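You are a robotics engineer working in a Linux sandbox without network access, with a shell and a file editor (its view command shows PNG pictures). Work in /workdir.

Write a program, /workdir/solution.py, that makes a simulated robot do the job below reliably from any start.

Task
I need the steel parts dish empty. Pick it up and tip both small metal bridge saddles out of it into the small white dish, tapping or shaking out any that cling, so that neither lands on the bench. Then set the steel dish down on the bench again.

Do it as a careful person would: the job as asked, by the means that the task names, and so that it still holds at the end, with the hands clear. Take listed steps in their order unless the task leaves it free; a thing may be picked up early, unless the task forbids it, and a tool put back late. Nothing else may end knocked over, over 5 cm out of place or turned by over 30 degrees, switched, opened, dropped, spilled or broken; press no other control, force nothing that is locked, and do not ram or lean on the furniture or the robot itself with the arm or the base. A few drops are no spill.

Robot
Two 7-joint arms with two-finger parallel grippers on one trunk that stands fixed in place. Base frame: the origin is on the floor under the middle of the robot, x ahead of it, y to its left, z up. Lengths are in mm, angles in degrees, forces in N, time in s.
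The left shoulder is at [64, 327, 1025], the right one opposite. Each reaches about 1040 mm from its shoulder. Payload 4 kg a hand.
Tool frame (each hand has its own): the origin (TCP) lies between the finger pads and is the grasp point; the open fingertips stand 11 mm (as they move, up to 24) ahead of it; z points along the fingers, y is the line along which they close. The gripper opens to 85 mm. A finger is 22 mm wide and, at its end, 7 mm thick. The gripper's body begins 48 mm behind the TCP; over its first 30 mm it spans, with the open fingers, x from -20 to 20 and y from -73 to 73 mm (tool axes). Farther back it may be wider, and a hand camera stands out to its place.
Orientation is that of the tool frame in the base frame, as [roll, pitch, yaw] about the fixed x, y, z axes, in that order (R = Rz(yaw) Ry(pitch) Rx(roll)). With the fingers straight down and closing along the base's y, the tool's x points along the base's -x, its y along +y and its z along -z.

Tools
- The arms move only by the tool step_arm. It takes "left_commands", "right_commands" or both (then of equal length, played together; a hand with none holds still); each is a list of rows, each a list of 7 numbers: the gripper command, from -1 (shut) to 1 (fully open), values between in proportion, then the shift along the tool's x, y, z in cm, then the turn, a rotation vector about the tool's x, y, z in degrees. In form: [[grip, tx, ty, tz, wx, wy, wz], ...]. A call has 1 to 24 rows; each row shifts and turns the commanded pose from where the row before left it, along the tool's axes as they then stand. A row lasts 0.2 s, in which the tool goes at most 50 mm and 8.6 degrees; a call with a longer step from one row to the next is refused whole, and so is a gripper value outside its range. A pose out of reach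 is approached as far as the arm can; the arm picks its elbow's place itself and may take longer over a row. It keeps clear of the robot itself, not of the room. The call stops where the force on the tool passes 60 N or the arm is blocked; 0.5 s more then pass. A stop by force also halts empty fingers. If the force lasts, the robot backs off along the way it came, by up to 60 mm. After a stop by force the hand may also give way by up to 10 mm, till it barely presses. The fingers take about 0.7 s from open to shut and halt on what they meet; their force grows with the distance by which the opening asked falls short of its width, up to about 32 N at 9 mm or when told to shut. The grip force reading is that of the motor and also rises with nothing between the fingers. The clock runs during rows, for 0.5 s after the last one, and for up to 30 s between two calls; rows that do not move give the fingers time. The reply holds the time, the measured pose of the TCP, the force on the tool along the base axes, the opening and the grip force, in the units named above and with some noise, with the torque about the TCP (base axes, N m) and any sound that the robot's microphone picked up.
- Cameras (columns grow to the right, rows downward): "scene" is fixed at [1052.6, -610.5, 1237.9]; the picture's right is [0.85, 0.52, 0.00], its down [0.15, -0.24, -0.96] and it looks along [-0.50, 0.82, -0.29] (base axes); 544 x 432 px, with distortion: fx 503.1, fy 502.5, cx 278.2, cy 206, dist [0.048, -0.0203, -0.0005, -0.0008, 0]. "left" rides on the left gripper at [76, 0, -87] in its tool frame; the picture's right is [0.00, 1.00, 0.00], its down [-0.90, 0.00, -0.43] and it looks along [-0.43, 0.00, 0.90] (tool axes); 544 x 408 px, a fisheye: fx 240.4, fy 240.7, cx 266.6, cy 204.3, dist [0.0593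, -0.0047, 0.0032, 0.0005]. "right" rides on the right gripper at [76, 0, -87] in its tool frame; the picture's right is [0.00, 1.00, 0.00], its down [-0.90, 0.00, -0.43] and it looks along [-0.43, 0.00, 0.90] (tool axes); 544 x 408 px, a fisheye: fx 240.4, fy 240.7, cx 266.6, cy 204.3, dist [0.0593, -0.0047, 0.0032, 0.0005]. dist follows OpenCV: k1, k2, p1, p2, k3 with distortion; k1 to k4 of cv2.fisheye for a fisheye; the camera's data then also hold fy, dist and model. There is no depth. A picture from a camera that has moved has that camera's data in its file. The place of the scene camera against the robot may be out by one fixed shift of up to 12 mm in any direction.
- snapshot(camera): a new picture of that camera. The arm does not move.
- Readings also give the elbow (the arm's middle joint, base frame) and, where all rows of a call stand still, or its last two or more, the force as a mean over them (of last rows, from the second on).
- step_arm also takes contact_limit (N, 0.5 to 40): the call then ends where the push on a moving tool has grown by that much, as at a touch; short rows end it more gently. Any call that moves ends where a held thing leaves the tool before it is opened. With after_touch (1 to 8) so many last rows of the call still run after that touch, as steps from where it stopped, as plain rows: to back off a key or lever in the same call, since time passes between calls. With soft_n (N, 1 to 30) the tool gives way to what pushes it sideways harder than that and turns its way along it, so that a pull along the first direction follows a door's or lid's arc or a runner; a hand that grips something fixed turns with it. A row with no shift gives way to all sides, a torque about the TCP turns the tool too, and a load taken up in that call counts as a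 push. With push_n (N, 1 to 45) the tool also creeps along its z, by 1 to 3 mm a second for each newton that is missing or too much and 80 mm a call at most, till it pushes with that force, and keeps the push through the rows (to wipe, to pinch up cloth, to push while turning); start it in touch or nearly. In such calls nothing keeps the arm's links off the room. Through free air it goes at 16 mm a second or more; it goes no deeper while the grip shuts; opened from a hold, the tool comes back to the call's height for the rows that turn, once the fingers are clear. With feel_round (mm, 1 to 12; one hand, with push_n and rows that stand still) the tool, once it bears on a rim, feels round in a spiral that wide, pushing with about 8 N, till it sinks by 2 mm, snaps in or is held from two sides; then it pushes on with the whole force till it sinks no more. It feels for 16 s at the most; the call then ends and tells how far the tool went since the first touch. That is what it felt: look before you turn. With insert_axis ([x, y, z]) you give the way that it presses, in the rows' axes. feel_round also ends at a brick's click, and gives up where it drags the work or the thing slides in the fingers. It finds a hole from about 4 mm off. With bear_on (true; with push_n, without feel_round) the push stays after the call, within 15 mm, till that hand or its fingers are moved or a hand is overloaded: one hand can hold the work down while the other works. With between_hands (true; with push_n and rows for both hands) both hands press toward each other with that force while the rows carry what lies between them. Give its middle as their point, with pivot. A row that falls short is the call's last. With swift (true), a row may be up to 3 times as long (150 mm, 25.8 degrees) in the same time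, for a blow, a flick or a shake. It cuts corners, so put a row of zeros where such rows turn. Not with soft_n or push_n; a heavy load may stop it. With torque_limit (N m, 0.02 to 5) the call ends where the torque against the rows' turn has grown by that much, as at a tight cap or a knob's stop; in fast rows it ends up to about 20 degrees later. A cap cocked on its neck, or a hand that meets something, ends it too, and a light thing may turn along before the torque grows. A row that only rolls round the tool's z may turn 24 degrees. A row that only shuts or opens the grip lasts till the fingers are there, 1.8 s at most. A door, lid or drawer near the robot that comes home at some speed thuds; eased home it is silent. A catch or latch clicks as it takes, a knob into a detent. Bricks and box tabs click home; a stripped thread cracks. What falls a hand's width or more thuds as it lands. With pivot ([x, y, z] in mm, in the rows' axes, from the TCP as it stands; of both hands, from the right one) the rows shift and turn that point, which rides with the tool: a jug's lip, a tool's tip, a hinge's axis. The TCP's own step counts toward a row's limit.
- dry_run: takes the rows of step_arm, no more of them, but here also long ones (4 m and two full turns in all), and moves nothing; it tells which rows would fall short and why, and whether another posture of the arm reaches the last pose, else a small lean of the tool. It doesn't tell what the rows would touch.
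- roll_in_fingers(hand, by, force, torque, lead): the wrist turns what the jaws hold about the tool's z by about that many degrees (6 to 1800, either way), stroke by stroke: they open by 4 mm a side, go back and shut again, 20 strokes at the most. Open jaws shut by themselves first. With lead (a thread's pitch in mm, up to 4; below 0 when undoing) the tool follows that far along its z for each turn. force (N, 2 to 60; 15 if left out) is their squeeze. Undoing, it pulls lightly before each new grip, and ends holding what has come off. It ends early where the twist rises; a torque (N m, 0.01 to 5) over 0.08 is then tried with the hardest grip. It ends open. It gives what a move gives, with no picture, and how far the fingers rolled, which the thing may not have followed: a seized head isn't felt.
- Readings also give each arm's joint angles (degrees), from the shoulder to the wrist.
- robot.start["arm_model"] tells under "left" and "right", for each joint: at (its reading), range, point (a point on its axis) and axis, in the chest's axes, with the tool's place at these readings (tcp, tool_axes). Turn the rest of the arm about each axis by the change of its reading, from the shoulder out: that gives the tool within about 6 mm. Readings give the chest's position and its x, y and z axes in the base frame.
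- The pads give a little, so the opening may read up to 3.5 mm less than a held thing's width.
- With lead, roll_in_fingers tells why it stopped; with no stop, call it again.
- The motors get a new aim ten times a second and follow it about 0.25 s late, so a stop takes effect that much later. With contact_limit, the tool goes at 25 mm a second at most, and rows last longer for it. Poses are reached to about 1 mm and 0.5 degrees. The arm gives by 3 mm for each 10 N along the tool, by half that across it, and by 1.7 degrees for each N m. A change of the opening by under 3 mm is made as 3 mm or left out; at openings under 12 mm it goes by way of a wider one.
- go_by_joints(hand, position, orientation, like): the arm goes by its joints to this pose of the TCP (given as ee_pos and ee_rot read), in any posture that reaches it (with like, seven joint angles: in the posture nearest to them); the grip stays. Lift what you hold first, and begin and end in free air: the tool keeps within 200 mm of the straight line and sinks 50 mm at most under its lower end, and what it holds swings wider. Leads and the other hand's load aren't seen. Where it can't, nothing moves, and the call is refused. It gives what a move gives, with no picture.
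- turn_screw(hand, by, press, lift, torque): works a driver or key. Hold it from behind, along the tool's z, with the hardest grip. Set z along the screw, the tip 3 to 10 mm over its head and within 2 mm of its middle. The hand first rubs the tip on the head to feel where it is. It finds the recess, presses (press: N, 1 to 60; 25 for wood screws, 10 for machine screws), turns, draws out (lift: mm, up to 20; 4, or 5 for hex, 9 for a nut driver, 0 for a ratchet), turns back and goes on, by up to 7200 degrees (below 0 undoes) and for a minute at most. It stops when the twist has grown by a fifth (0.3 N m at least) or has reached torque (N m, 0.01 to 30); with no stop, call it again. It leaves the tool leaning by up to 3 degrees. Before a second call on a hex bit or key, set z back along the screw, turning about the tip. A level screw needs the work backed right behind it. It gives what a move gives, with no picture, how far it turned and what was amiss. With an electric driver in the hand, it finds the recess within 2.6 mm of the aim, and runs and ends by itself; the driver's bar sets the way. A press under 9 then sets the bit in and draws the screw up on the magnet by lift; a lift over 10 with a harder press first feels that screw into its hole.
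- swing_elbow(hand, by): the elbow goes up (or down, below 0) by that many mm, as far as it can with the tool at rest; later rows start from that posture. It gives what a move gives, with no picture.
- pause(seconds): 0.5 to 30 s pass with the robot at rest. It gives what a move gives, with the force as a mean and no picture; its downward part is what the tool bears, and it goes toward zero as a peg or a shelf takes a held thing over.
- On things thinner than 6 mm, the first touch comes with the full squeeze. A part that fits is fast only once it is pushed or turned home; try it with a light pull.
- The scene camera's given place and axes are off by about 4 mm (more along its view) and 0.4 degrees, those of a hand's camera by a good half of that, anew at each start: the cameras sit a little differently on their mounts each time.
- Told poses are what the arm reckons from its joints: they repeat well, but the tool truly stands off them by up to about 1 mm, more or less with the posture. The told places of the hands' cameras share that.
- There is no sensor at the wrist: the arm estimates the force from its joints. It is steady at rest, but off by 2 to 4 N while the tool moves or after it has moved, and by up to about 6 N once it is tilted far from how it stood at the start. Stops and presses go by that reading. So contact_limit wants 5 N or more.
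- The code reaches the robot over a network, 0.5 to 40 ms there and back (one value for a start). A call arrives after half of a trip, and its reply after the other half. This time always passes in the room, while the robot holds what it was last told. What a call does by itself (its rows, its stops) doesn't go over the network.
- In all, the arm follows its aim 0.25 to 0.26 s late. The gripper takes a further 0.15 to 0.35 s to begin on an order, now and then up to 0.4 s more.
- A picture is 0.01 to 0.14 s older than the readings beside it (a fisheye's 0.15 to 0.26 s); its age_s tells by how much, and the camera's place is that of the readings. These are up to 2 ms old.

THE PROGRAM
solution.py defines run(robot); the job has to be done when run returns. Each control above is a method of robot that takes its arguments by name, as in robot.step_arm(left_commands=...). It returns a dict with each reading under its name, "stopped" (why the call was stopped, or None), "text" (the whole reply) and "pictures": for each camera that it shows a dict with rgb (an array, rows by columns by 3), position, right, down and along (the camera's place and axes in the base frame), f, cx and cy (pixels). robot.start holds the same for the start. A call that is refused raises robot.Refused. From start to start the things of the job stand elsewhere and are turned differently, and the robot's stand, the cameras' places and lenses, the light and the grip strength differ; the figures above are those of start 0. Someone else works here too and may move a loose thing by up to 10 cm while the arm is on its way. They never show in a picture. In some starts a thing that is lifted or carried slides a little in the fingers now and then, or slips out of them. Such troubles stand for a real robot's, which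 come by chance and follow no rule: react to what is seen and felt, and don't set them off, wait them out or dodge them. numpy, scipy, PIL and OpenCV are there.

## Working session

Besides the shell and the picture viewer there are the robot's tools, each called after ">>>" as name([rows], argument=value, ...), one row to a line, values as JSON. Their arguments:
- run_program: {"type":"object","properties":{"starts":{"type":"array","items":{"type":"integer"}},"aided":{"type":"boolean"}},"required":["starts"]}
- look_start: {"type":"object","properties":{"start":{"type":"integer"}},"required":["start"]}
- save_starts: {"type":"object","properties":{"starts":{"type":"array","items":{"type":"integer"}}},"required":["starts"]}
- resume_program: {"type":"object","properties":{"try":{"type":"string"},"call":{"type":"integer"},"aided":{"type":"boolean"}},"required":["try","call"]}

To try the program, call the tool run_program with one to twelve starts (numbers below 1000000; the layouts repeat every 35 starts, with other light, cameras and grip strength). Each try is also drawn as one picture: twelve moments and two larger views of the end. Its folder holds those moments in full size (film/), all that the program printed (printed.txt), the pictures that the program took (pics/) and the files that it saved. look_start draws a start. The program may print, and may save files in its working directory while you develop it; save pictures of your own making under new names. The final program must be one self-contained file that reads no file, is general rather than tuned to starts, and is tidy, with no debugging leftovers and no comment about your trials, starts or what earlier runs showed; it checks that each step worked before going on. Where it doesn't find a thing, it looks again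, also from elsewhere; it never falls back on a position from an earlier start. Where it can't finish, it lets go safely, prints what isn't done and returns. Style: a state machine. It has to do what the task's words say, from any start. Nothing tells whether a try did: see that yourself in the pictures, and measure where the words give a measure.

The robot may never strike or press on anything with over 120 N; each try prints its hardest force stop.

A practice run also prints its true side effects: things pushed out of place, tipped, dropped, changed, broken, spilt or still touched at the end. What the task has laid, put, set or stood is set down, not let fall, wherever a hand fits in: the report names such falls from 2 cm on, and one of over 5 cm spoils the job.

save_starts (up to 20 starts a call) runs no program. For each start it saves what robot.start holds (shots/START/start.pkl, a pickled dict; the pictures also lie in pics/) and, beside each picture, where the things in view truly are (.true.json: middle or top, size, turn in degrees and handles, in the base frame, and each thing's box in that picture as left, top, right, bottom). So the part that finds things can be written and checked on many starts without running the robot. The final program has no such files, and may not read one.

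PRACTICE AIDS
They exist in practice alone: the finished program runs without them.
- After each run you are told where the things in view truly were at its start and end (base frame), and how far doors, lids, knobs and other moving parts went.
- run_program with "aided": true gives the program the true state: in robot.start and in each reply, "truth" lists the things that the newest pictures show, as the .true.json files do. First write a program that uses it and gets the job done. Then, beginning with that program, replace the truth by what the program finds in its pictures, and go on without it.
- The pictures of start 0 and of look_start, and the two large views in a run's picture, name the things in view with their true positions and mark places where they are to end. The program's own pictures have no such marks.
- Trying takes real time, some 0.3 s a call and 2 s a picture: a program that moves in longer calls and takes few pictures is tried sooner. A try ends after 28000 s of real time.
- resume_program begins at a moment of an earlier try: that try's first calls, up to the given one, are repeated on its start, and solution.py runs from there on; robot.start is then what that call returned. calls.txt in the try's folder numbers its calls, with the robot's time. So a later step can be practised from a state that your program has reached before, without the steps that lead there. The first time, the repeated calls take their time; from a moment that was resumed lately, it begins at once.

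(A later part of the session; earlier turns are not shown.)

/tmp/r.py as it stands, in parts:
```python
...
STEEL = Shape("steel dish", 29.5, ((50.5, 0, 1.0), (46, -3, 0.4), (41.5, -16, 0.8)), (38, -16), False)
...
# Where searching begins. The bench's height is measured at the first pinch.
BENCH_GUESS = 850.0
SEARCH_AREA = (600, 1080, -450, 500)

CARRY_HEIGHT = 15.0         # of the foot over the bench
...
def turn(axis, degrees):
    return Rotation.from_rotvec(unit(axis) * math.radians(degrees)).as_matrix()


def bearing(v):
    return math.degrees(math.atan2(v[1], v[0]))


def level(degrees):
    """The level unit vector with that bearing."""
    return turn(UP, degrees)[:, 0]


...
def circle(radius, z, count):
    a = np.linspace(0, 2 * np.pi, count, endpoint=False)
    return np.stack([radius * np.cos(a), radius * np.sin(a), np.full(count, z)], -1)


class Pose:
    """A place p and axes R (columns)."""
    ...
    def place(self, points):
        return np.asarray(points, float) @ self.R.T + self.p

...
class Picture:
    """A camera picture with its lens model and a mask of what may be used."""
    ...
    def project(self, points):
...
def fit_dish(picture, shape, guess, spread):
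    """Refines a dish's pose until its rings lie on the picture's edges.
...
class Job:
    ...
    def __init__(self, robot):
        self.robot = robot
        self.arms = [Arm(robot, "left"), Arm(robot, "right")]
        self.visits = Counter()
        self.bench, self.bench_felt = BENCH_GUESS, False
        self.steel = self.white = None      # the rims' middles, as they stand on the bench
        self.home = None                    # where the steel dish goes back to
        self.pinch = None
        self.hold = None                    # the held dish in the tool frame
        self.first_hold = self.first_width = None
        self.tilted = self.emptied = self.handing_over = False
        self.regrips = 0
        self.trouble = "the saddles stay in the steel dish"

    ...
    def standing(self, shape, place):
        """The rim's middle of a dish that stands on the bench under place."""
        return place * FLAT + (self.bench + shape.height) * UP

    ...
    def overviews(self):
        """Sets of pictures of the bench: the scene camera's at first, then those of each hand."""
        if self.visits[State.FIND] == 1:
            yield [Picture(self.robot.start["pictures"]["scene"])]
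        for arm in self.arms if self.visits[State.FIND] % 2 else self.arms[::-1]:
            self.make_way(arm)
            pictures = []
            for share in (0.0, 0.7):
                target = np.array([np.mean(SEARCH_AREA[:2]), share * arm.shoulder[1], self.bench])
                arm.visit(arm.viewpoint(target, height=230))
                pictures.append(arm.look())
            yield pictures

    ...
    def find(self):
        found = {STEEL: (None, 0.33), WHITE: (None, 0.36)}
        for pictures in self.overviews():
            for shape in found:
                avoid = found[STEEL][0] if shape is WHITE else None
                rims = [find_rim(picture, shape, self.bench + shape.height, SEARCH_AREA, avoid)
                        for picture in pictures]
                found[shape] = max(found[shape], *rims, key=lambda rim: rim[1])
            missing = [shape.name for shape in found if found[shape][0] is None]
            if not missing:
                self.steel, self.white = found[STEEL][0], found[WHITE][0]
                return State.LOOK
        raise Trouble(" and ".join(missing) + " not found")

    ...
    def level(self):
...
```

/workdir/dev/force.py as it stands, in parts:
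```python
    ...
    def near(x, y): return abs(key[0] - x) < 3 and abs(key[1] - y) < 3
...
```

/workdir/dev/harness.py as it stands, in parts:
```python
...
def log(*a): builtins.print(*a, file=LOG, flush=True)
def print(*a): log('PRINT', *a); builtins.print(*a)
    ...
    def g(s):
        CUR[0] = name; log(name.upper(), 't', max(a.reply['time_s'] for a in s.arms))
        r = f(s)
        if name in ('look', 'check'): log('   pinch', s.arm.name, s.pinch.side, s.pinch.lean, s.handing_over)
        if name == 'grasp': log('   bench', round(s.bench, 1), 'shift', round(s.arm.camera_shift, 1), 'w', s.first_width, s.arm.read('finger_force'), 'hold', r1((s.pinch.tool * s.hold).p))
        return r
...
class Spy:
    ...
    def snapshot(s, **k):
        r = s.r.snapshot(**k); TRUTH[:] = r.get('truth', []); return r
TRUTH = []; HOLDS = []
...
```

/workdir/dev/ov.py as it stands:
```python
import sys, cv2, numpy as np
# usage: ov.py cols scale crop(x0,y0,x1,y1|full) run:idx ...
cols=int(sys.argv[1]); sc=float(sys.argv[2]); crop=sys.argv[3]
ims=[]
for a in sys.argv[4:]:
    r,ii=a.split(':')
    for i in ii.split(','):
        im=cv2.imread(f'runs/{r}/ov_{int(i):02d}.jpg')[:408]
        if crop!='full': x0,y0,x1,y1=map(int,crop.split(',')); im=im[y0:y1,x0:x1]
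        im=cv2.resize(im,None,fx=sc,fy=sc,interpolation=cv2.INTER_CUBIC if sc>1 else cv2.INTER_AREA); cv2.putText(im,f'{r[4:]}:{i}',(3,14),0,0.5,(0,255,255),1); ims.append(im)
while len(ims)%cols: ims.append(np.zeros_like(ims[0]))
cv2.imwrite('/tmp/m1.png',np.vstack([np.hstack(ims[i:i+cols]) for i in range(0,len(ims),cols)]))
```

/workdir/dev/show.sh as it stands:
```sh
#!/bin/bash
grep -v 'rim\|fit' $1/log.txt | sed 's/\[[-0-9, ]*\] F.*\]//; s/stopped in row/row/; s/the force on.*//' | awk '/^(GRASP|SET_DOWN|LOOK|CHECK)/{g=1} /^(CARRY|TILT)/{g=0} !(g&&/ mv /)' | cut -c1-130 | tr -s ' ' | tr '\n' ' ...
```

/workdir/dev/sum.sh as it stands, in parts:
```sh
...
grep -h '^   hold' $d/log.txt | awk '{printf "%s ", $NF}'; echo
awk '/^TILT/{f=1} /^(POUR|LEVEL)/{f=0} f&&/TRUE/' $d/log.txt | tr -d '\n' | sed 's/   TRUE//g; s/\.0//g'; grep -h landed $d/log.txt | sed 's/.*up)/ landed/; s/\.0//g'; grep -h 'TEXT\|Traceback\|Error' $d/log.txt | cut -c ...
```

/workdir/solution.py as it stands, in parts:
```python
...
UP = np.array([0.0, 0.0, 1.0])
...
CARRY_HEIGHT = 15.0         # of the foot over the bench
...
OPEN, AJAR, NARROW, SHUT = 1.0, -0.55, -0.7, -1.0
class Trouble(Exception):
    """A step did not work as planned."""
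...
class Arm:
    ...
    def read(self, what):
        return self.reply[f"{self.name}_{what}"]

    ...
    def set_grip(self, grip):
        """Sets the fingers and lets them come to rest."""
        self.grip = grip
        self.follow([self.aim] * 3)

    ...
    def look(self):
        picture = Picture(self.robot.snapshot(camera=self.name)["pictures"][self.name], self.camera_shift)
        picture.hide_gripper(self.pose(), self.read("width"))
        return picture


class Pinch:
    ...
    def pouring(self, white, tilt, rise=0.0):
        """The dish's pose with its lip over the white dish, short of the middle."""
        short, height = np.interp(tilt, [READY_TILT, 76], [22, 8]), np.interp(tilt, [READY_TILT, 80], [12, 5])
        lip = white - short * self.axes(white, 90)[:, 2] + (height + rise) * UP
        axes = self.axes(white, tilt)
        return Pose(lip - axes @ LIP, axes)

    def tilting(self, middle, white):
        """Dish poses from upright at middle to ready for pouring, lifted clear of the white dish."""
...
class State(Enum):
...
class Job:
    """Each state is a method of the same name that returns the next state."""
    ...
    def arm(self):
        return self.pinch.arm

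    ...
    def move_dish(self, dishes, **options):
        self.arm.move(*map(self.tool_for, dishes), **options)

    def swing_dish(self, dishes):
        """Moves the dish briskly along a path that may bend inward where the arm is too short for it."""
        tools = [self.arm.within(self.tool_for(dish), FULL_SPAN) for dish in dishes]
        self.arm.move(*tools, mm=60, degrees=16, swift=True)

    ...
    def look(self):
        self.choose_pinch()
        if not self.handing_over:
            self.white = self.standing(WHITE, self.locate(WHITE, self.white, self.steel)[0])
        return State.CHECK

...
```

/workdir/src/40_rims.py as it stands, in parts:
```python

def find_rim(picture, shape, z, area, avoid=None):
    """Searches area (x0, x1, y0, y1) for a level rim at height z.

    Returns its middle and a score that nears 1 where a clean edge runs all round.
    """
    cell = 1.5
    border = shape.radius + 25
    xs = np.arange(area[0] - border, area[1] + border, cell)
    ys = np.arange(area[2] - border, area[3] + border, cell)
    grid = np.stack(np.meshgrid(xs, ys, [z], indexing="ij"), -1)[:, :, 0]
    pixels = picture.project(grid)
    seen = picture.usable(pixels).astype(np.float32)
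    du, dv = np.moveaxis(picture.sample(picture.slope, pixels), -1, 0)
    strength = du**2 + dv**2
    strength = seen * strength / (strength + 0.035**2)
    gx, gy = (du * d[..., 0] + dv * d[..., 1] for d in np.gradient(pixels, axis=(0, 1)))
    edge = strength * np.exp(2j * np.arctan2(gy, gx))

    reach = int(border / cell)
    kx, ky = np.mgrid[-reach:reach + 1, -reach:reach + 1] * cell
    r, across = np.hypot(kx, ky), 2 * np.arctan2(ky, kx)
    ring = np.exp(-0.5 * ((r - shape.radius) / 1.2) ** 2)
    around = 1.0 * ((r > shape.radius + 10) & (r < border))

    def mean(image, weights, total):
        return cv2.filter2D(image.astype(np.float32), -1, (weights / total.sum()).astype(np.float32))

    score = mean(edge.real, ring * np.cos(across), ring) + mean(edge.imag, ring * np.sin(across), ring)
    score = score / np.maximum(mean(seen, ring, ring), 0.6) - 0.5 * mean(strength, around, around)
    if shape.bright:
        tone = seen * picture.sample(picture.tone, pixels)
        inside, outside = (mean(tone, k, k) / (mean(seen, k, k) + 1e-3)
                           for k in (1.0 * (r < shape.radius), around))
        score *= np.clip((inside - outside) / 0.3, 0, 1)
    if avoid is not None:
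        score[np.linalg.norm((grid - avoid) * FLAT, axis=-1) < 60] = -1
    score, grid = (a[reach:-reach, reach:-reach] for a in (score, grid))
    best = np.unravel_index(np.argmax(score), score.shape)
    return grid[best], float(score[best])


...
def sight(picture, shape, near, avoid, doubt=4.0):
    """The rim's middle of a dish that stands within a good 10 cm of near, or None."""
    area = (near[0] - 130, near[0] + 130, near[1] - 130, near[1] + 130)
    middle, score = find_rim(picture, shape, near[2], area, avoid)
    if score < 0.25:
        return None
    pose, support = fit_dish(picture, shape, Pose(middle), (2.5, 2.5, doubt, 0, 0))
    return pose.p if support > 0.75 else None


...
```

View /workdir/runs/012_start102/film.png

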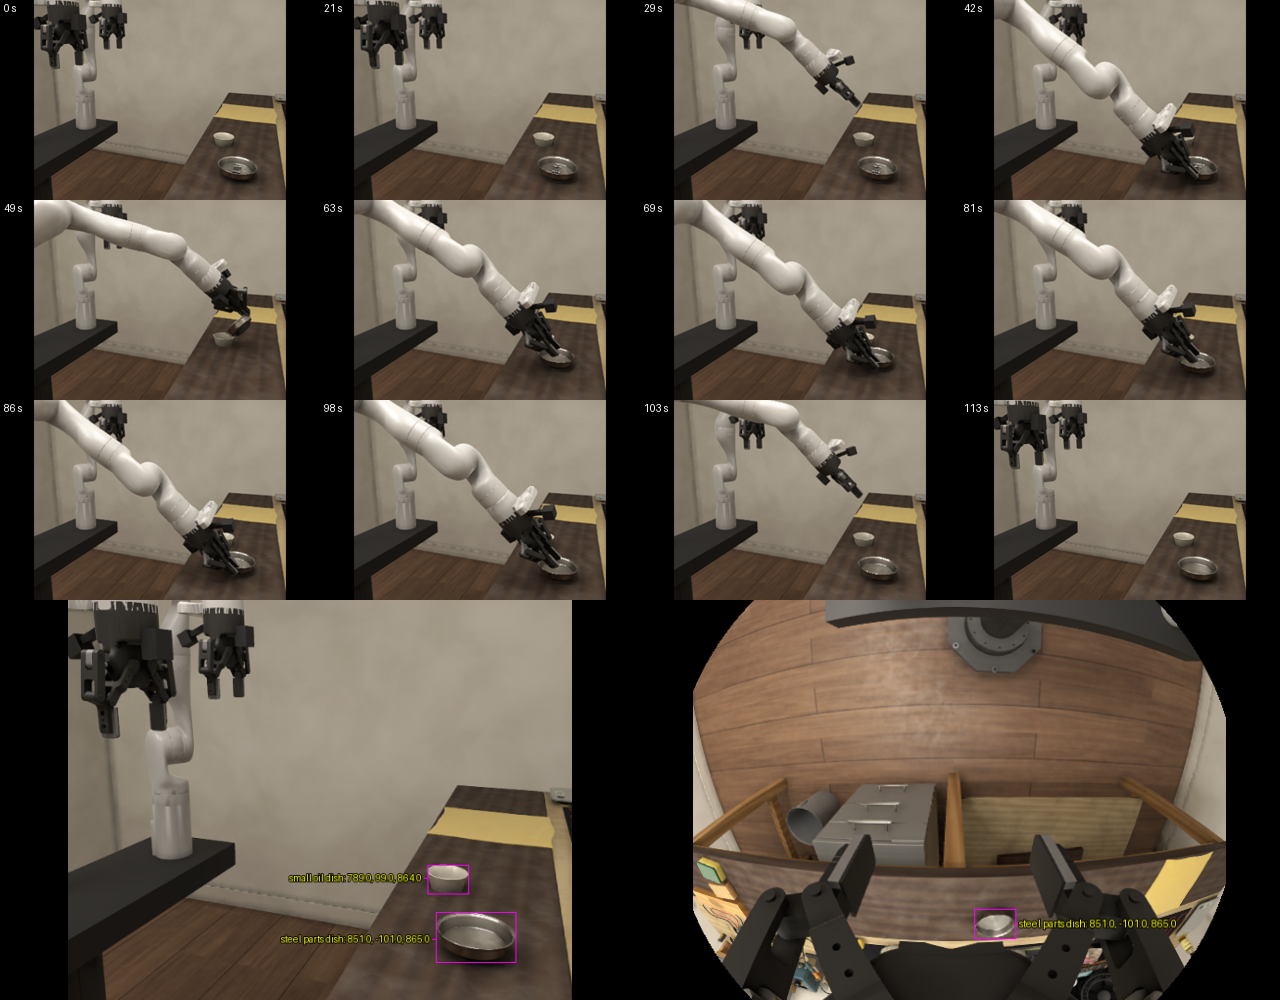

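```bash
cd /workdir; cat > dev/slides.py <<'E'
import glob,re,sys
for d in sorted(sum((glob.glob(a) for a in sys.argv[1:]),[])):
    out=[];st=''
    for l in open(d+'/log.txt'):
        m=re.match(r'([A-Z_]+) t ([\d.]+)',l)
        if m:
            st=m[1]
            if st=='GRASP': out.append('|')
        m=re.match(r'   hold \[.*?, .*?, (.*?)\] (\d+) w ([\d.]+) slide ([-\d.]+)',l)
        if m: out.append(f"{st[0].lower()}{round(float(m[4]))}")
        if l.startswith('PRINT Trouble') and ('left the' in l): 
            r=re.search(r'row (\d+)',l); out.append('DROP-'+st+(r[1] if r else ''))
    s=' '.join(out)
    if re.search(r'[a-z]([4-9]|\d\d)|DROP',s): print(d[5:],s)
    else: print(d[5:],'-',end='; ')
E
python3 dev/slides.py 'runs/009_*' 'runs/01*'
```

```text
009_start70 -; 009_start71 | c2 DROP-CARRY4 | c4 | c1 c5 | c1 t2 p3 c5 c5
009_start72 | c1 c1 t2 p1 c8 | c0 c0
009_start73 | c0 c2 c3 t10 | c1 t2 p4 c5 c5 c5
009_start76 -; 009_start78 | c2 c2 c5 | c1 DROP-TILT14 | c0 t0 p1 c1 c0 c0 c0
009_start79 | c0 c0 c5 | c0 c0 t4 p4 c6 c5 c5
009_start82 | c2 c4 | c0 c10 | c0 t6 p10 c11 | c0 c3
009_start84 | c3 c4 c4 | c1 t1 p1 c2 c2 c2
009_start87 -; 009_start88 | c1 c3 t4 p2 c4 c4
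009_start89 -; 010_start78 | c1 c1 c2 t1 p2 c4 c4 c3
010_start80 -; 010_start81 | c1 c1 t1 p1 c3 c4
010_start83 | c0 c0 t2 p1 c10 | c0 DROP-CARRY5 | c0 DROP-CARRY6 | c0 c0
010_start85 | c1 c3 DROP-TILT5 | c0 t0 p0 c1 c0 c1
010_start86 -; 010_start90 | c6 | c1 c1 t1 p1 c1 c1
010_start91 | c0 c4 t4 p4 c12 | c1 c0
010_start92 | c0 c0 t3 p3 c10 | c0 c0
010_start93 | c2 c2 t4 p2 c2 c2
010_start94 -; 010_start99 -; 011_start100 | c0 c0 c0 t0 p2 c7 c6 DROP-CARRY6 | c12 | c2 c2
011_start101 -; 011_start102 -; 011_start103 | c1 c4 | c1 t8 p8 c10
011_start104 | c0 c0 c3 t3 p2 c5 c5 c5
011_start95 -; 011_start96 | c0 c2 t2 p3 c8 c8
011_start97 -; 011_start98 -; 011_start99 -; 012_start101 -; 012_start102 | c0 c5 t9 p8 DROP-LEVEL13 | c0 DROP-CARRY5 | c0 c0
012_start96 | c1 c4 t6 p6 c6 c6
012_start98 -; 
```

```bash
cd /workdir; cat > dev/drop.py <<'E'

# ---- emulated drops at a chosen tilt, by the layout
_run = run
def run(robot):
    w = [t['centre'] for t in robot.start['truth'] if t['name'] == 'small oil dish'][0]
    table = {(857, 94): 35, (789, 99): 50, (829, 3): 60, (936, 145): 75, (735, -124): 90, (895, 132): 110}
    tilt = [v for k, v in table.items() if abs(k[0] - w[0]) < 3 and abs(k[1] - w[1]) < 3][0]
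    done = [False]
    def drop(s):
        done[0] = True; s.arm.set_grip(-0.62); s.arm.set_grip(-0.62); s.arm.look(); s.arm.set_grip(SHUT); log('DROPPED', tilt, s.arm.read('width'))
        s.robot.snapshot(camera='scene'); log('   TRUTH', [(t['name'], t['centre'], t.get('tilt')) for t in TRUTH if 'dish' in t['name'] or 'saddle' in t['name']])
        raise Trouble('emulated drop')
    tl, po = Job.tilt, Job.pour
    def t(s):
        if not done[0] and tilt < 60:
            s.tilted = True
            s.swing_dish([d for d in s.pinch.tilting(s.steel + CARRY_HEIGHT * UP, s.white)[1:] if d.tilt() < tilt + 2]); drop(s)
        return tl(s)
    def p(s):
        if not done[0]:
            s.move_dish([s.pinch.pouring(s.white, x) for x in (60, 66, 72, 75, 81, 85, 90, 93, 97, 103, 110) if x <= tilt]); drop(s)
        return po(s)
    Job.tilt, Job.pour = t, p
    Job.LIMITS[State.FIND] = 2
    _run(robot)
E
cat src/*.py dev/harness.py dev/drop.py > solution.py
```

```text
(no output)
```

>>> run_program(starts=[98,102,101,96,99,100], aided=true)

```text
start 98: the program ran to its end; ended at 86 s after 60 calls; force stops 0; side effects: none; picture: runs/013_start98/film.png
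truly, at the start (base frame, mm): steel parts dish middle [850.0, -150.0, 865.0], turned -90.0 degrees; small oil dish middle [857.0, 94.0, 864.0], turned -164.0 degrees; bridge saddle middle [850.0, -165.0, 867.0], turned -90.0 degrees; bridge saddle middle [850.0, -135.0, 867.0], turned -90.0 degrees
truly, at the end (base frame, mm): steel parts dish middle [849.0, -151.0, 865.0], turned -57.0 degrees; small oil dish middle [857.0, 94.0, 864.0], turned -164.0 degrees; bridge saddle middle [847.0, 98.0, 857.0], turned 128.0 degrees
truly, parts that move: felt polishing wheel turns from 0 (shut) to 360 (open) degrees: -0 at the start, -0 to -0 on the way, -0 at the end; low e tuning key turns from 0 (shut) to 360 (open) degrees: 0 at the start, 0 to 0 on the way, 0 at the end; rotary tool switch slides from 0 (shut) to 8 (open) mm: 0 at the start, 0 to 0 on the way, 0 at the end; a string tuning key turns from 0 (shut) to 360 (open) degrees: 0 at the start, 0 to 0 on the way, 0 at the end; d string tuning key turns from 0 (shut) to 360 (open) degrees: 0 at the start, 0 to 0 on the way, 0 at the end
Trouble in TILT: emulated drop
Done: the saddles are in the white dish and the steel dish stands empty on the bench.

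start 102: the program ran to its end; ended at 105 s after 79 calls; force stops 0; side effects: none; picture: runs/013_start102/film.png
truly, at the start (base frame, mm): steel parts dish middle [850.0, -100.0, 865.0], turned -90.0 degrees; small oil dish middle [789.0, 99.0, 864.0], turned 6.0 degrees; bridge saddle middle [850.0, -115.0, 867.0], turned -90.0 degrees; bridge saddle middle [850.0, -85.0, 867.0], turned -90.0 degrees
truly, at the end (base frame, mm): steel parts dish middle [850.0, -101.0, 865.0], turned -7.0 degrees; small oil dish middle [789.0, 99.0, 864.0], turned 6.0 degrees; bridge saddle middle [999.0, 1.0, 855.0], turned 3.0 degrees
truly, parts that move: felt polishing wheel turns from 0 (shut) to 360 (open) degrees: -0 at the start, -0 to -0 on the way, -0 at the end; bass knob turns from 0 (shut) to 300 (open) degrees: 0 at the start, 0 to 0 on the way, 0 at the end; rotary tool switch slides from 0 (shut) to 8 (open) mm: 0 at the start, 0 to 0 on the way, 0 at the end
Trouble in TILT: emulated drop
Trouble in TILT: stopped in row 7 (right hand): the held thing left the tool; the commanded pose is now the measured one
Not done: the steel dish stands empty, but no saddle is seen in the white dish.

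start 101: the program ran to its end; ended at 89 s after 63 calls; force stops 0; side effects: none; picture: runs/013_start101/film.png
truly, at the start (base frame, mm): steel parts dish middle [800.0, -150.0, 865.0], turned -90.0 degrees; small oil dish middle [829.0, 3.0, 864.0], turned 96.0 degrees; bridge saddle middle [800.0, -165.0, 867.0], turned -90.0 degrees; bridge saddle middle [800.0, -135.0, 867.0], turned -90.0 degrees
truly, at the end (base frame, mm): steel parts dish middle [906.0, -42.0, 865.0], turned -20.0 degrees; small oil dish middle [821.0, 7.0, 864.0], turned 93.0 degrees; bridge saddle middle [815.0, -1.0, 857.0], turned -72.0 degrees
truly, parts that move: felt polishing wheel turns from 0 (shut) to 360 (open) degrees: -0 at the start, -0 to -0 on the way, -0 at the end; rotary tool switch slides from 0 (shut) to 8 (open) mm: 0 at the start, 0 to 0 on the way, 0 at the end
Trouble in POUR: emulated drop
Done: the saddles are in the white dish and the steel dish stands empty on the bench.

start 96: the program ran to its end; ended at 100 s after 54 calls; force stops 0; side effects: none; picture: runs/013_start96/film.png
truly, at the start (base frame, mm): steel parts dish middle [900.0, -100.0, 865.0], turned -90.0 degrees; small oil dish middle [936.0, 145.0, 864.0], turned -67.0 degrees; bridge saddle middle [900.0, -115.0, 867.0], turned -90.0 degrees; bridge saddle middle [900.0, -85.0, 867.0], turned -90.0 degrees
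truly, at the end (base frame, mm): steel parts dish middle [955.0, 102.0, 873.0], turned -20.0 degrees; small oil dish middle [928.0, 161.0, 864.0], turned -63.0 degrees; bridge saddle middle [970.0, 79.0, 866.0], turned -115.0 degrees; bridge saddle middle [957.0, 61.0, 870.0], turned 3.0 degrees
truly, parts that move: a string tuning key turns from 0 (shut) to 360 (open) degrees: 0 at the start, 0 to 0 on the way, 0 at the end; d string tuning key turns from 0 (shut) to 360 (open) degrees: 0 at the start, 0 to 0 on the way, 0 at the end; felt polishing wheel turns from 0 (shut) to 360 (open) degrees: -0 at the start, -0 to -0 on the way, -0 at the end; low e tuning key turns from 0 (shut) to 360 (open) degrees: 0 at the start, 0 to 0 on the way, 0 at the end; rotary tool switch slides from 0 (shut) to 8 (open) mm: 0 at the start, 0 to 0 on the way, 0 at the end
Trouble in POUR: emulated drop
Trouble in CHECK: the steel dish is not seen standing where it was
Trouble in FIND: steel dish not found
Not done: emptying the steel dish (steel dish not found).

start 99: the program ran to its end; ended at 80 s after 50 calls; force stops 0; side effects: none; picture: runs/013_start99/film.png
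truly, at the start (base frame, mm): steel parts dish middle [850.0, -150.0, 865.0], turned -90.0 degrees; small oil dish middle [735.0, -124.0, 864.0], turned -86.0 degrees; bridge saddle middle [850.0, -165.0, 867.0], turned -90.0 degrees; bridge saddle middle [850.0, -135.0, 867.0], turned -90.0 degrees
truly, at the end (base frame, mm): steel parts dish middle [762.0, -139.0, 878.0], turned -29.0 degrees; small oil dish middle [708.0, -110.0, 864.0], turned -86.0 degrees; bridge saddle middle [695.0, -108.0, 857.0], turned 41.0 degrees; bridge saddle middle [708.0, -98.0, 857.0], turned 20.0 degrees
truly, parts that move: felt polishing wheel turns from 0 (shut) to 360 (open) degrees: -0 at the start, -0 to -0 on the way, -0 at the end
Trouble in POUR: emulated drop
Trouble in CHECK: the steel dish is not seen standing where it was
Trouble in FIND: steel dish not found
Not done: emptying the steel dish (steel dish not found).

start 100: the program ran to its end; ended at 104 s after 56 calls; force stops 0; side effects: none; picture: runs/013_start100/film.png
truly, at the start (base frame, mm): steel parts dish middle [850.0, -150.0, 865.0], turned -90.0 degrees; small oil dish middle [895.0, 132.0, 864.0], turned 73.0 degrees; bridge saddle middle [850.0, -165.0, 867.0], turned -90.0 degrees; bridge saddle middle [850.0, -135.0, 867.0], turned -90.0 degrees
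truly, at the end (base frame, mm): steel parts dish middle [885.0, 139.0, 889.0], turned 7.0 degrees; small oil dish middle [885.0, 139.0, 864.0], turned 70.0 degrees
truly, parts that move: low e tuning key turns from 0 (shut) to 360 (open) degrees: 0 at the start, 0 to 0 on the way, 0 at the end; felt polishing wheel turns from 0 (shut) to 360 (open) degrees: -0 at the start, -0 to -0 on the way, -0 at the end; a string tuning key turns from 0 (shut) to 360 (open) degrees: 0 at the start, 0 to 0 on the way, 0 at the end; d string tuning key turns from 0 (shut) to 360 (open) degrees: 0 at the start, 0 to 0 on the way, 0 at the end
Trouble in POUR: emulated drop
Trouble in LOOK: the white dish is not seen standing where it was
Trouble in FIND: white dish not found
Not done: emptying the steel dish (white dish not found).
```

```bash
cd /workdir; for s in 98 102 101 96 99 100; do grep -h 'DROPPED\|TRUTH' runs/013_start$s/log.txt | tr -d '\n' | sed 's/\.0//g; s/steel parts dish/S/; s/small oil dish/W/; s/bridge saddle/b/g' | tr -d "'"; echo; done; bash dev/show.sh runs/013_start102 | sed 's/TRUE white err[^;]*;//g; s/TRUTH[^;]*;//' | cut -c1-260 | sed -n '7,18p'; for s in 96 99 100; do ls runs/013_start$s/ov_* | wc -l; grep -n 'rim\|^[A-Z]' runs/013_start$s/log.txt | sed -n '/DROPPED/,$p' | head -14 | cut -d: -f2 | tr -s ' ' | tr '\n' ';'; echo; done
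```

```text
DROPPED 35 0   TRUTH [(S, [918, -40, 865], 0), (W, [857, 94, 864], 0), (b, [931, -64, 867], 180), (b, [932, -51, 867], 180)]
DROPPED 50 0   TRUTH [(S, [897, 29, 865], 0), (W, [789, 99, 864], 0), (b, [869, 32, 867], 180), (b, [999, 1, 855], 90)]
DROPPED 60 0   TRUTH [(S, [909, -40, 865], 0), (W, [821, 7, 864], 0), (b, [902, -30, 869], 90), (b, [902, -17, 869], 90)]
DROPPED 75 0   TRUTH [(S, [955, 102, 873], 19), (W, [928, 161, 864], 0), (b, [970, 79, 866], 19), (b, [957, 61, 870], 129)]
DROPPED 90 0   TRUTH [(S, [762, -139, 878], 33), (W, [708, -110, 864], 0), (b, [695, -108, 857], 180), (b, [708, -98, 857], 180)]
DROPPED 110 0   TRUTH [(S, [885, 139, 889], 10), (W, [885, 139, 864], 0)]
DROPPED 50 0; TRUTH [('steel parts dish', [897, 29, 865], 0), ('small oil dish', [789, 99, 864], 0), ('bridge saddle', [869, 32
PRINT Trouble in TILT: emulated drop
SET_DOWN t 31.4
LOOK t 34.4; pinch right 1 40 False
CHECK t 36.1; pinch right 1 40 False
GRASP t 39.1; bench 848.6 shift 3 w 5.5 26.3 hold [-0.2, -0.5, -1.8]
CARRY t 50.7; hold [-0, -0, -0.6] 0 w 5.5 slide 0.3; TRUE err [-2.9, 0.5, -2.1] tilt 1 [1] saddles [[-4, -29, 2]];  SCENE white None true moved [[0.2, -2.9, -12.6]]
TILT t 50.7; mv r 53.2 False [49.8, 21.5] row 7 (right hand): the held thing left the tool; the commanded pose is now the
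PRINT Trouble in TILT: row 7 (right hand): the held thing left the tool; the commanded pose is now the measured one
SET_DOWN t 53.2
LOOK t 56.4; pinch right 1 40 False
CHECK t 58.1; pinch right 1 40 False
18
DROPPED 75 0.0;PRINT Trouble in POUR;SET_DOWN t 34.5;LOOK t 37.6; rim 9 white [931.2, 162.6, 877.7] score 0.55;CHECK t 40.1; rim 10 steel [959.8, 105.4, 879.2] score 0.35; rim 11 steel [959.8, 103.9, 879.2] score 0.37; rim 12 steel [952.3, 105.4, 879.2] score 0.39; rim 13 steel [958.3, 105.4, 879.2] score 0.39;PRINT Trouble in CHECK;FIND t 46.4; rim 14 steel [949.0, 98.5, 879.2] score 0.32; rim 15 steel [955.0, 100.0, 879.2] score 0.26;
18
DROPPED 90 0.0;PRINT Trouble in POUR;SET_DOWN t 33.0;LOOK t 36.0; rim 9 white [710.0, -110.3, 876.8] score 0.54;CHECK t 39.1; rim 10 steel [764.2, -135.0, 878.3] score 0.36; rim 11 steel [778.3, -141.4, 878.3] score 0.12; rim 12 steel [653.8, -238.9, 878.3] score 0.13; rim 13 steel [656.8, -174.4, 878.3] score 0.15;PRINT Trouble in CHECK;FIND t 45.7; rim 14 steel [898.0, 254.5, 878.3] score 0.21; rim 15 steel [761.5, -132.5, 878.3] score 0.29;
20
DROPPED 110 0.0;PRINT Trouble in POUR;SET_DOWN t 39.0;LOOK t 42.1; rim 12 white [891.8, 128.8, 877.3] score 0.18; rim 13 white [891.8, 128.8, 877.3] score 0.18; rim 14 white [893.3, 130.3, 877.3] score 0.2; rim 15 white [890.3, 128.8, 877.3] score 0.17;PRINT Trouble in LOOK;FIND t 50.3; rim 16 steel [905.5, 158.5, 878.8] score 0.49; rim 17 steel [908.5, 176.5, 878.8] score 0.35; rim 16 white [1070.2, -66.8, 877.3] score 0.16; rim 17 white [735.7, 333.7, 877.3] score 0.2;
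```

```bash
cd /workdir; python3 dev/ov.py 3 1.0 100,60,444,340 013_start96:9,10 013_start99:9,10 013_start100:12,14
```

```text
(no output)
```

View /tmp/m1.png

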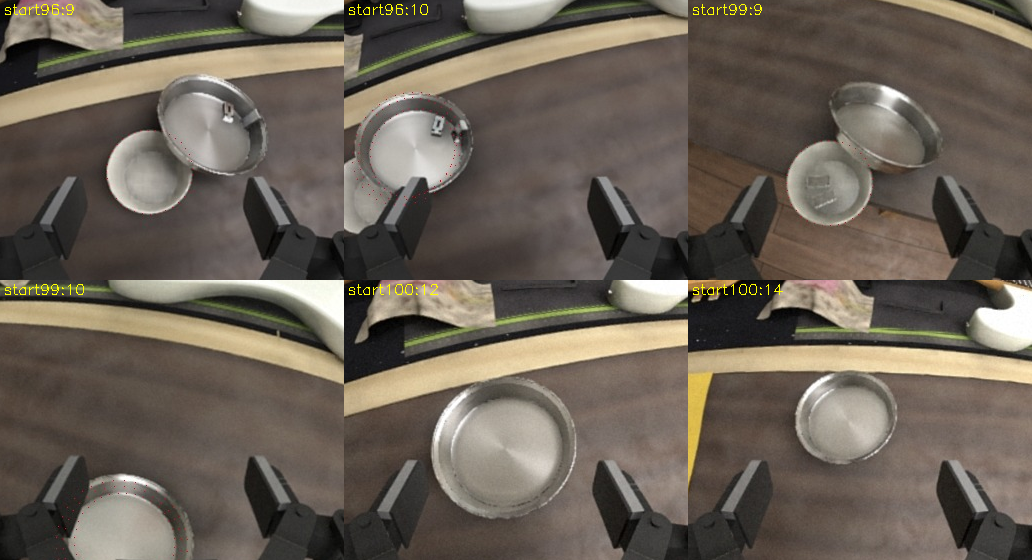

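```bash
cd /workdir; cat > /tmp/t.py <<'E'
import pickle,glob,re,ast,os,time
def load(d):
    P=pickle.load(open(d+'/pictures.pkl','rb')); out=[]
    for rec in P:
        tag,data,shift=rec[:3]
        p=Picture(data,shift)
        if len(rec)>3: p.clear=rec[3]
        p.tag=tag; p.rgb=np.asarray(data['rgb']); out.append(p)
    return out
def fallen(picture, white):
    guesses=[Pose(white+25*UP)]
    for a in range(0,360,30):
        for tilt in (18,32):
            guesses.append(Pose(white+70*level(a)+11*UP, turn(level(a+90),tilt)))
    fits=[fit_dish(picture,STEEL,g,(10,10,4,6,6)) for g in guesses]
    fits.sort(key=lambda f:-f[1])
    out=[]
    for f in fits[:3]:
        out.append(fit_dish(picture,STEEL,f[0],(3,3,4,4,4)))
    return fits[:3],out
for st,ns,w,c in ((96,(9,10,11,12,13),(936,145,878),(955,102,873)),(99,(9,),(735,-124,878),(762,-139,878)),(100,(12,14,15),(895,132,878),(885,139,889))):
    P=load(f'runs/013_start{st}')
    for n in ns:
        t=time.time(); a,b=fallen(P[n],np.array(w,float))
        f=lambda L:[(np.round(p.place([0,0,-14.5])-c).astype(int).tolist(),round(p.tilt()),round(float(s),2)) for p,s in L]
        print(st,n,round(time.time()-t,1),f(a),'->',f(b))
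E
cat src/*.py /tmp/t.py > /tmp/r.py; python3 /tmp/r.py
```

```text
96 9 3.7 [([4, 2, -1], 18, 0.94), ([4, 2, -3], 17, 0.92), ([4, 2, -2], 18, 0.89)] -> [([4, 2, -2], 18, 0.94), ([4, 2, -3], 17, 0.92), ([4, 2, -3], 18, 0.88)]
96 10 4.0 [([82, 64, 12], 42, 1.0), ([76, 39, 18], 43, 0.93), ([5, 1, -2], 20, 0.89)] -> [([83, 64, 12], 42, 0.99), ([72, 38, 18], 46, 0.92), ([5, 2, -3], 20, 0.91)]
96 11 4.0 [([83, 64, 12], 42, 1.0), ([76, 30, 14], 47, 0.94), ([5, 1, -2], 21, 0.92)] -> [([83, 64, 11], 42, 0.99), ([76, 30, 14], 47, 0.96), ([5, 1, -2], 21, 0.92)]
96 12 4.0 [([93, 68, 2], 47, 0.94), ([79, 68, 2], 43, 0.89), ([1, -1, -2], 19, 0.88)] -> [([94, 68, 1], 47, 0.94), ([80, 68, 1], 44, 0.9), ([3, 0, -5], 19, 0.88)]
96 13 4.0 [([76, 63, 14], 48, 0.94), ([4, 2, -3], 18, 0.87), ([4, 2, -2], 18, 0.85)] -> [([76, 63, 14], 48, 0.94), ([5, 2, -4], 18, 0.89), ([5, 2, -4], 20, 0.9)]
99 9 3.7 [([-20, -9, 13], 29, 0.69), ([-5, -27, 4], 50, 0.6), ([-19, -15, 6], 35, 0.56)] -> [([-20, -9, 13], 29, 0.69), ([-3, -28, 4], 51, 0.53), ([-18, -9, 9], 29, 0.67)]
100 12 3.7 [([4, 0, -3], 8, 1.0), ([4, 1, -3], 9, 1.0), ([103, -16, -2], 45, 0.93)] -> [([3, 1, -3], 8, 1.0), ([3, 1, -3], 8, 1.0), ([102, -16, -1], 46, 0.93)]
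100 14 3.7 [([3, 1, 0], 13, 0.99), ([4, 1, -3], 8, 0.97), ([4, 1, -3], 9, 0.97)] -> [([4, 1, -2], 8, 0.97), ([4, 1, -3], 8, 0.97), ([4, 1, -3], 8, 0.99)]
100 15 3.5 [([104, -68, -3], 46, 1.0), ([4, 2, -3], 8, 0.99), ([4, 2, -3], 8, 0.99)] -> [([103, -67, -2], 46, 1.0), ([4, 2, -3], 8, 0.99), ([4, 2, -3], 8, 1.0)]
```

```bash
cd /workdir; cp -r src /tmp/src_before_rescue; cp -r src dev/src_v011; python3 - <<'E'
p='src/40_rims.py'; s=open(p).read()
s=s.replace('''def find_rim(picture, shape, z, area, avoid=None):
    """Searches area (x0, x1, y0, y1) for a level rim at height z.
''','''def find_rim(picture, shape, plane, reach, avoid=None):
    """Searches a plane for a rim, as far as reach (along x, along y) from its origin.
''')
s=s.replace('''    xs = np.arange(area[0] - border, area[1] + border, cell)
    ys = np.arange(area[2] - border, area[3] + border, cell)
    grid = np.stack(np.meshgrid(xs, ys, [z], indexing="ij"), -1)[:, :, 0]
''','''    edging = int(border / cell)
    xs, ys = (cell * np.arange(-count, count + 1) for count in edging + np.int32(np.divide(reach, cell)))
    grid = plane.place(np.stack(np.meshgrid(xs, ys, [0], indexing="ij"), -1)[:, :, 0])
''')
s=s.replace('''    reach = int(border / cell)
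    kx, ky = np.mgrid[-reach:reach + 1, -reach:reach + 1] * cell
''','''    kx, ky = np.mgrid[-edging:edging + 1, -edging:edging + 1] * cell
''')
s=s.replace("(a[reach:-reach, reach:-reach] for a in (score, grid))","(a[edging:-edging, edging:-edging] for a in (score, grid))")
s=s.replace('''    area = (near[0] - 130, near[0] + 130, near[1] - 130, near[1] + 130)
    middle, score = find_rim(picture, shape, near[2], area, avoid)
''','''    middle, score = find_rim(picture, shape, Pose(near), (130, 130), avoid)
''')
open(p,'w').write(s)
p='src/10_head.py'; s=open(p).read()
s=s.replace('''BENCH_GUESS = 850.0
SEARCH_AREA = (600, 1080, -450, 500)
''','''BENCH_GUESS = np.array([840.0, 25.0, 850.0])
SEARCH_REACH = (240, 475)
''')
open(p,'w').write(s)
p='src/60_job.py'; s=open(p).read()
s=s.replace("self.bench, self.bench_felt = BENCH_GUESS, False","self.bench, self.bench_felt = BENCH_GUESS[2], False")
s=s.replace("np.array([np.mean(SEARCH_AREA[:2]), share * arm.shoulder[1], self.bench])","np.array([BENCH_GUESS[0], share * arm.shoulder[1], self.bench])")
s=s.replace('''                rims = [find_rim(picture, shape, self.bench + shape.height, SEARCH_AREA, avoid)
                        for picture in pictures]
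''','''                plane = Pose(self.standing(shape, BENCH_GUESS))
                rims = [find_rim(picture, shape, plane, SEARCH_REACH, avoid) for picture in pictures]
''')
open(p,'w').write(s)
E
cat > dev/load.py <<'E'
import pickle,glob,re,ast,os,time
def load(d):
    P=pickle.load(open(d+'/pictures.pkl','rb')); out=[]
    for rec in P:
        tag,data,shift=rec[:3]
        p=Picture(data,shift)
        if len(rec)>3: p.clear=rec[3]
        p.tag=tag; p.rgb=np.asarray(data['rgb']); out.append(p)
    return out
E
cat > /tmp/t.py <<'E'
def fallen(picture, white):
    planes=[Pose(white+d*level(a)+h*UP, turn(level(a+90),tilt)) for a in range(0,360,30) for d,h,tilt in ((0,25,8),(40,16,18),(80,6,12),(72,10,22),(70,12,33),(72,15,44))]
    rims=[(find_rim(picture,STEEL,pl,(30,40)),pl) for pl in planes]
    rims.sort(key=lambda r:-r[0][1])
    out=[]
    for (m,s),pl in rims[:5]:
        pose,sup=fit_dish(picture,STEEL,Pose(m,pl.R),(3,3,5,5,5))
        out.append((pose,sup,s,find_rim(picture,STEEL,pose,(0,0))[1]))
    return out
for st,ns,w,c in ((96,(9,10,12,13),(936,145,878),(955,102,873)),(99,(9,10),(735,-124,878),(762,-139,878)),(100,(12,14,15),(895,132,878),(885,139,889))):
    P=load(f'runs/013_start{st}')
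    for n in ns:
        t=time.time(); a=fallen(P[n],np.array(w,float))
        f=lambda L:' '.join(f"{np.round(p.place([0,0,-14.5])-c).astype(int).tolist()}{round(p.tilt())}/{s:.2f}/{s0:.2f}/{s1:.2f}".replace(', ',',').replace('0.','.') for p,s,s0,s1 in L)
        print(st,n,round(time.time()-t,1),f(a))
E
cat src/*.py dev/load.py /tmp/t.py > /tmp/r.py; python3 /tmp/r.py
```

```text
96 9 1.4 [4,2,-2]16/.86/.29/.36 [2,3,0]18/.76/.26/.33 [2,3,0]18/.79/.26/.34 [-5,5,9]22/.69/.25/.25 [1,6,2]22/.79/.24/.35
96 10 1.4 [4,2,-1]19/.82/.36/.38 [4,1,-1]19/.83/.34/.38 [-6,3,14]7/.60/.34/.16 [-2,2,6]9/.57/.34/.24 [-7,5,11]4/.58/.33/.17
96 12 1.7 [-5,-5,8]25/.64/.39/.32 [1,-1,-1]19/.85/.37/.39 [1,-1,-1]20/.82/.36/.39 [1,-1,-2]19/.83/.35/.40 [0,-1,0]20/.79/.33/.38
96 13 1.5 [-4,4,10]8/.63/.38/.21 [4,2,-3]18/.87/.38/.41 [-5,4,12]9/.59/.36/.22 [-9,5,13]4/.55/.33/.16 [4,2,-3]18/.85/.32/.40
99 9 1.5 [-28,14,16]21/.49/.20/.21 [-19,-1,8]13/.45/.18/.12 [-8,5,11]29/.56/.18/.25 [-24,11,12]23/.46/.17/.15 [-25,1,13]7/.40/.17/.11
99 10 1.4 [-1,1,7]20/.82/.35/.34 [0,1,4]22/.75/.34/.35 [0,0,3]22/.79/.33/.35 [-1,0,3]22/.79/.33/.35 [-1,1,6]19/.82/.31/.34
100 12 1.3 [3,1,-3]8/1.00/.54/.59 [3,1,-2]9/1.00/.51/.59 [3,1,-2]8/1.00/.50/.59 [4,1,-3]8/1.00/.49/.59 [3,1,-2]9/1.00/.48/.59
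100 14 1.3 [4,1,-3]8/.97/.65/.67 [4,1,-3]8/.97/.63/.67 [4,1,-2]8/.97/.59/.67 [4,1,-3]8/.99/.55/.67 [4,1,-3]8/.97/.53/.67
100 15 1.4 [4,2,-3]8/.96/.54/.59 [4,2,-2]9/.96/.53/.59 [4,2,-3]8/.96/.52/.59 [4,2,-2]8/.99/.51/.59 [4,2,-3]8/.99/.50/.59
```

```bash
cd /workdir; cat > /tmp/t.py <<'E'
P=load('runs/013_start99'); p=P[9]
R=turn(level(-28+90),33); c=np.array([762,-139,878.]); g=Pose(c+R@[0,0,14.5],R)
print(g.p, find_rim(p,STEEL,g,(0,0))[1], find_rim(p,STEEL,g,(20,20)))
f,s=fit_dish(p,STEEL,g,(3,3,5,5,5)); print(f.p,f.tilt(),bearing(f.R[:,2]),s,find_rim(p,STEEL,f,(0,0))[1])
ims=[]
for pose in (g,f):
    im=cv2.resize(p.rgb[:,:,::-1],None,fx=4,fy=4,interpolation=cv2.INTER_CUBIC)
    for rad,z,_ in STEEL.rings:
        for q in p.project(pose.place(circle(rad,z,48))): cv2.circle(im,tuple(np.round(q*4+1.5).astype(int).tolist()),1,(0,0,255),-1)
    ims.append(im[130*4:250*4,225*4:365*4])
cv2.imwrite('/tmp/m1.png',np.hstack(ims))
E
cat src/*.py dev/load.py /tmp/t.py > /tmp/r.py; python3 /tmp/r.py
```

```text
[ 768.97287201 -142.70754181  890.16072324] 0.31851184368133545 (array([ 771.69586757, -141.06025594,  889.10159887]), 0.34777069091796875)
[ 770.57141519 -141.74517046  888.70183637] 32.569434345691924 -21.219180820205068 0.8472222222222222 0.44802218675613403
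```

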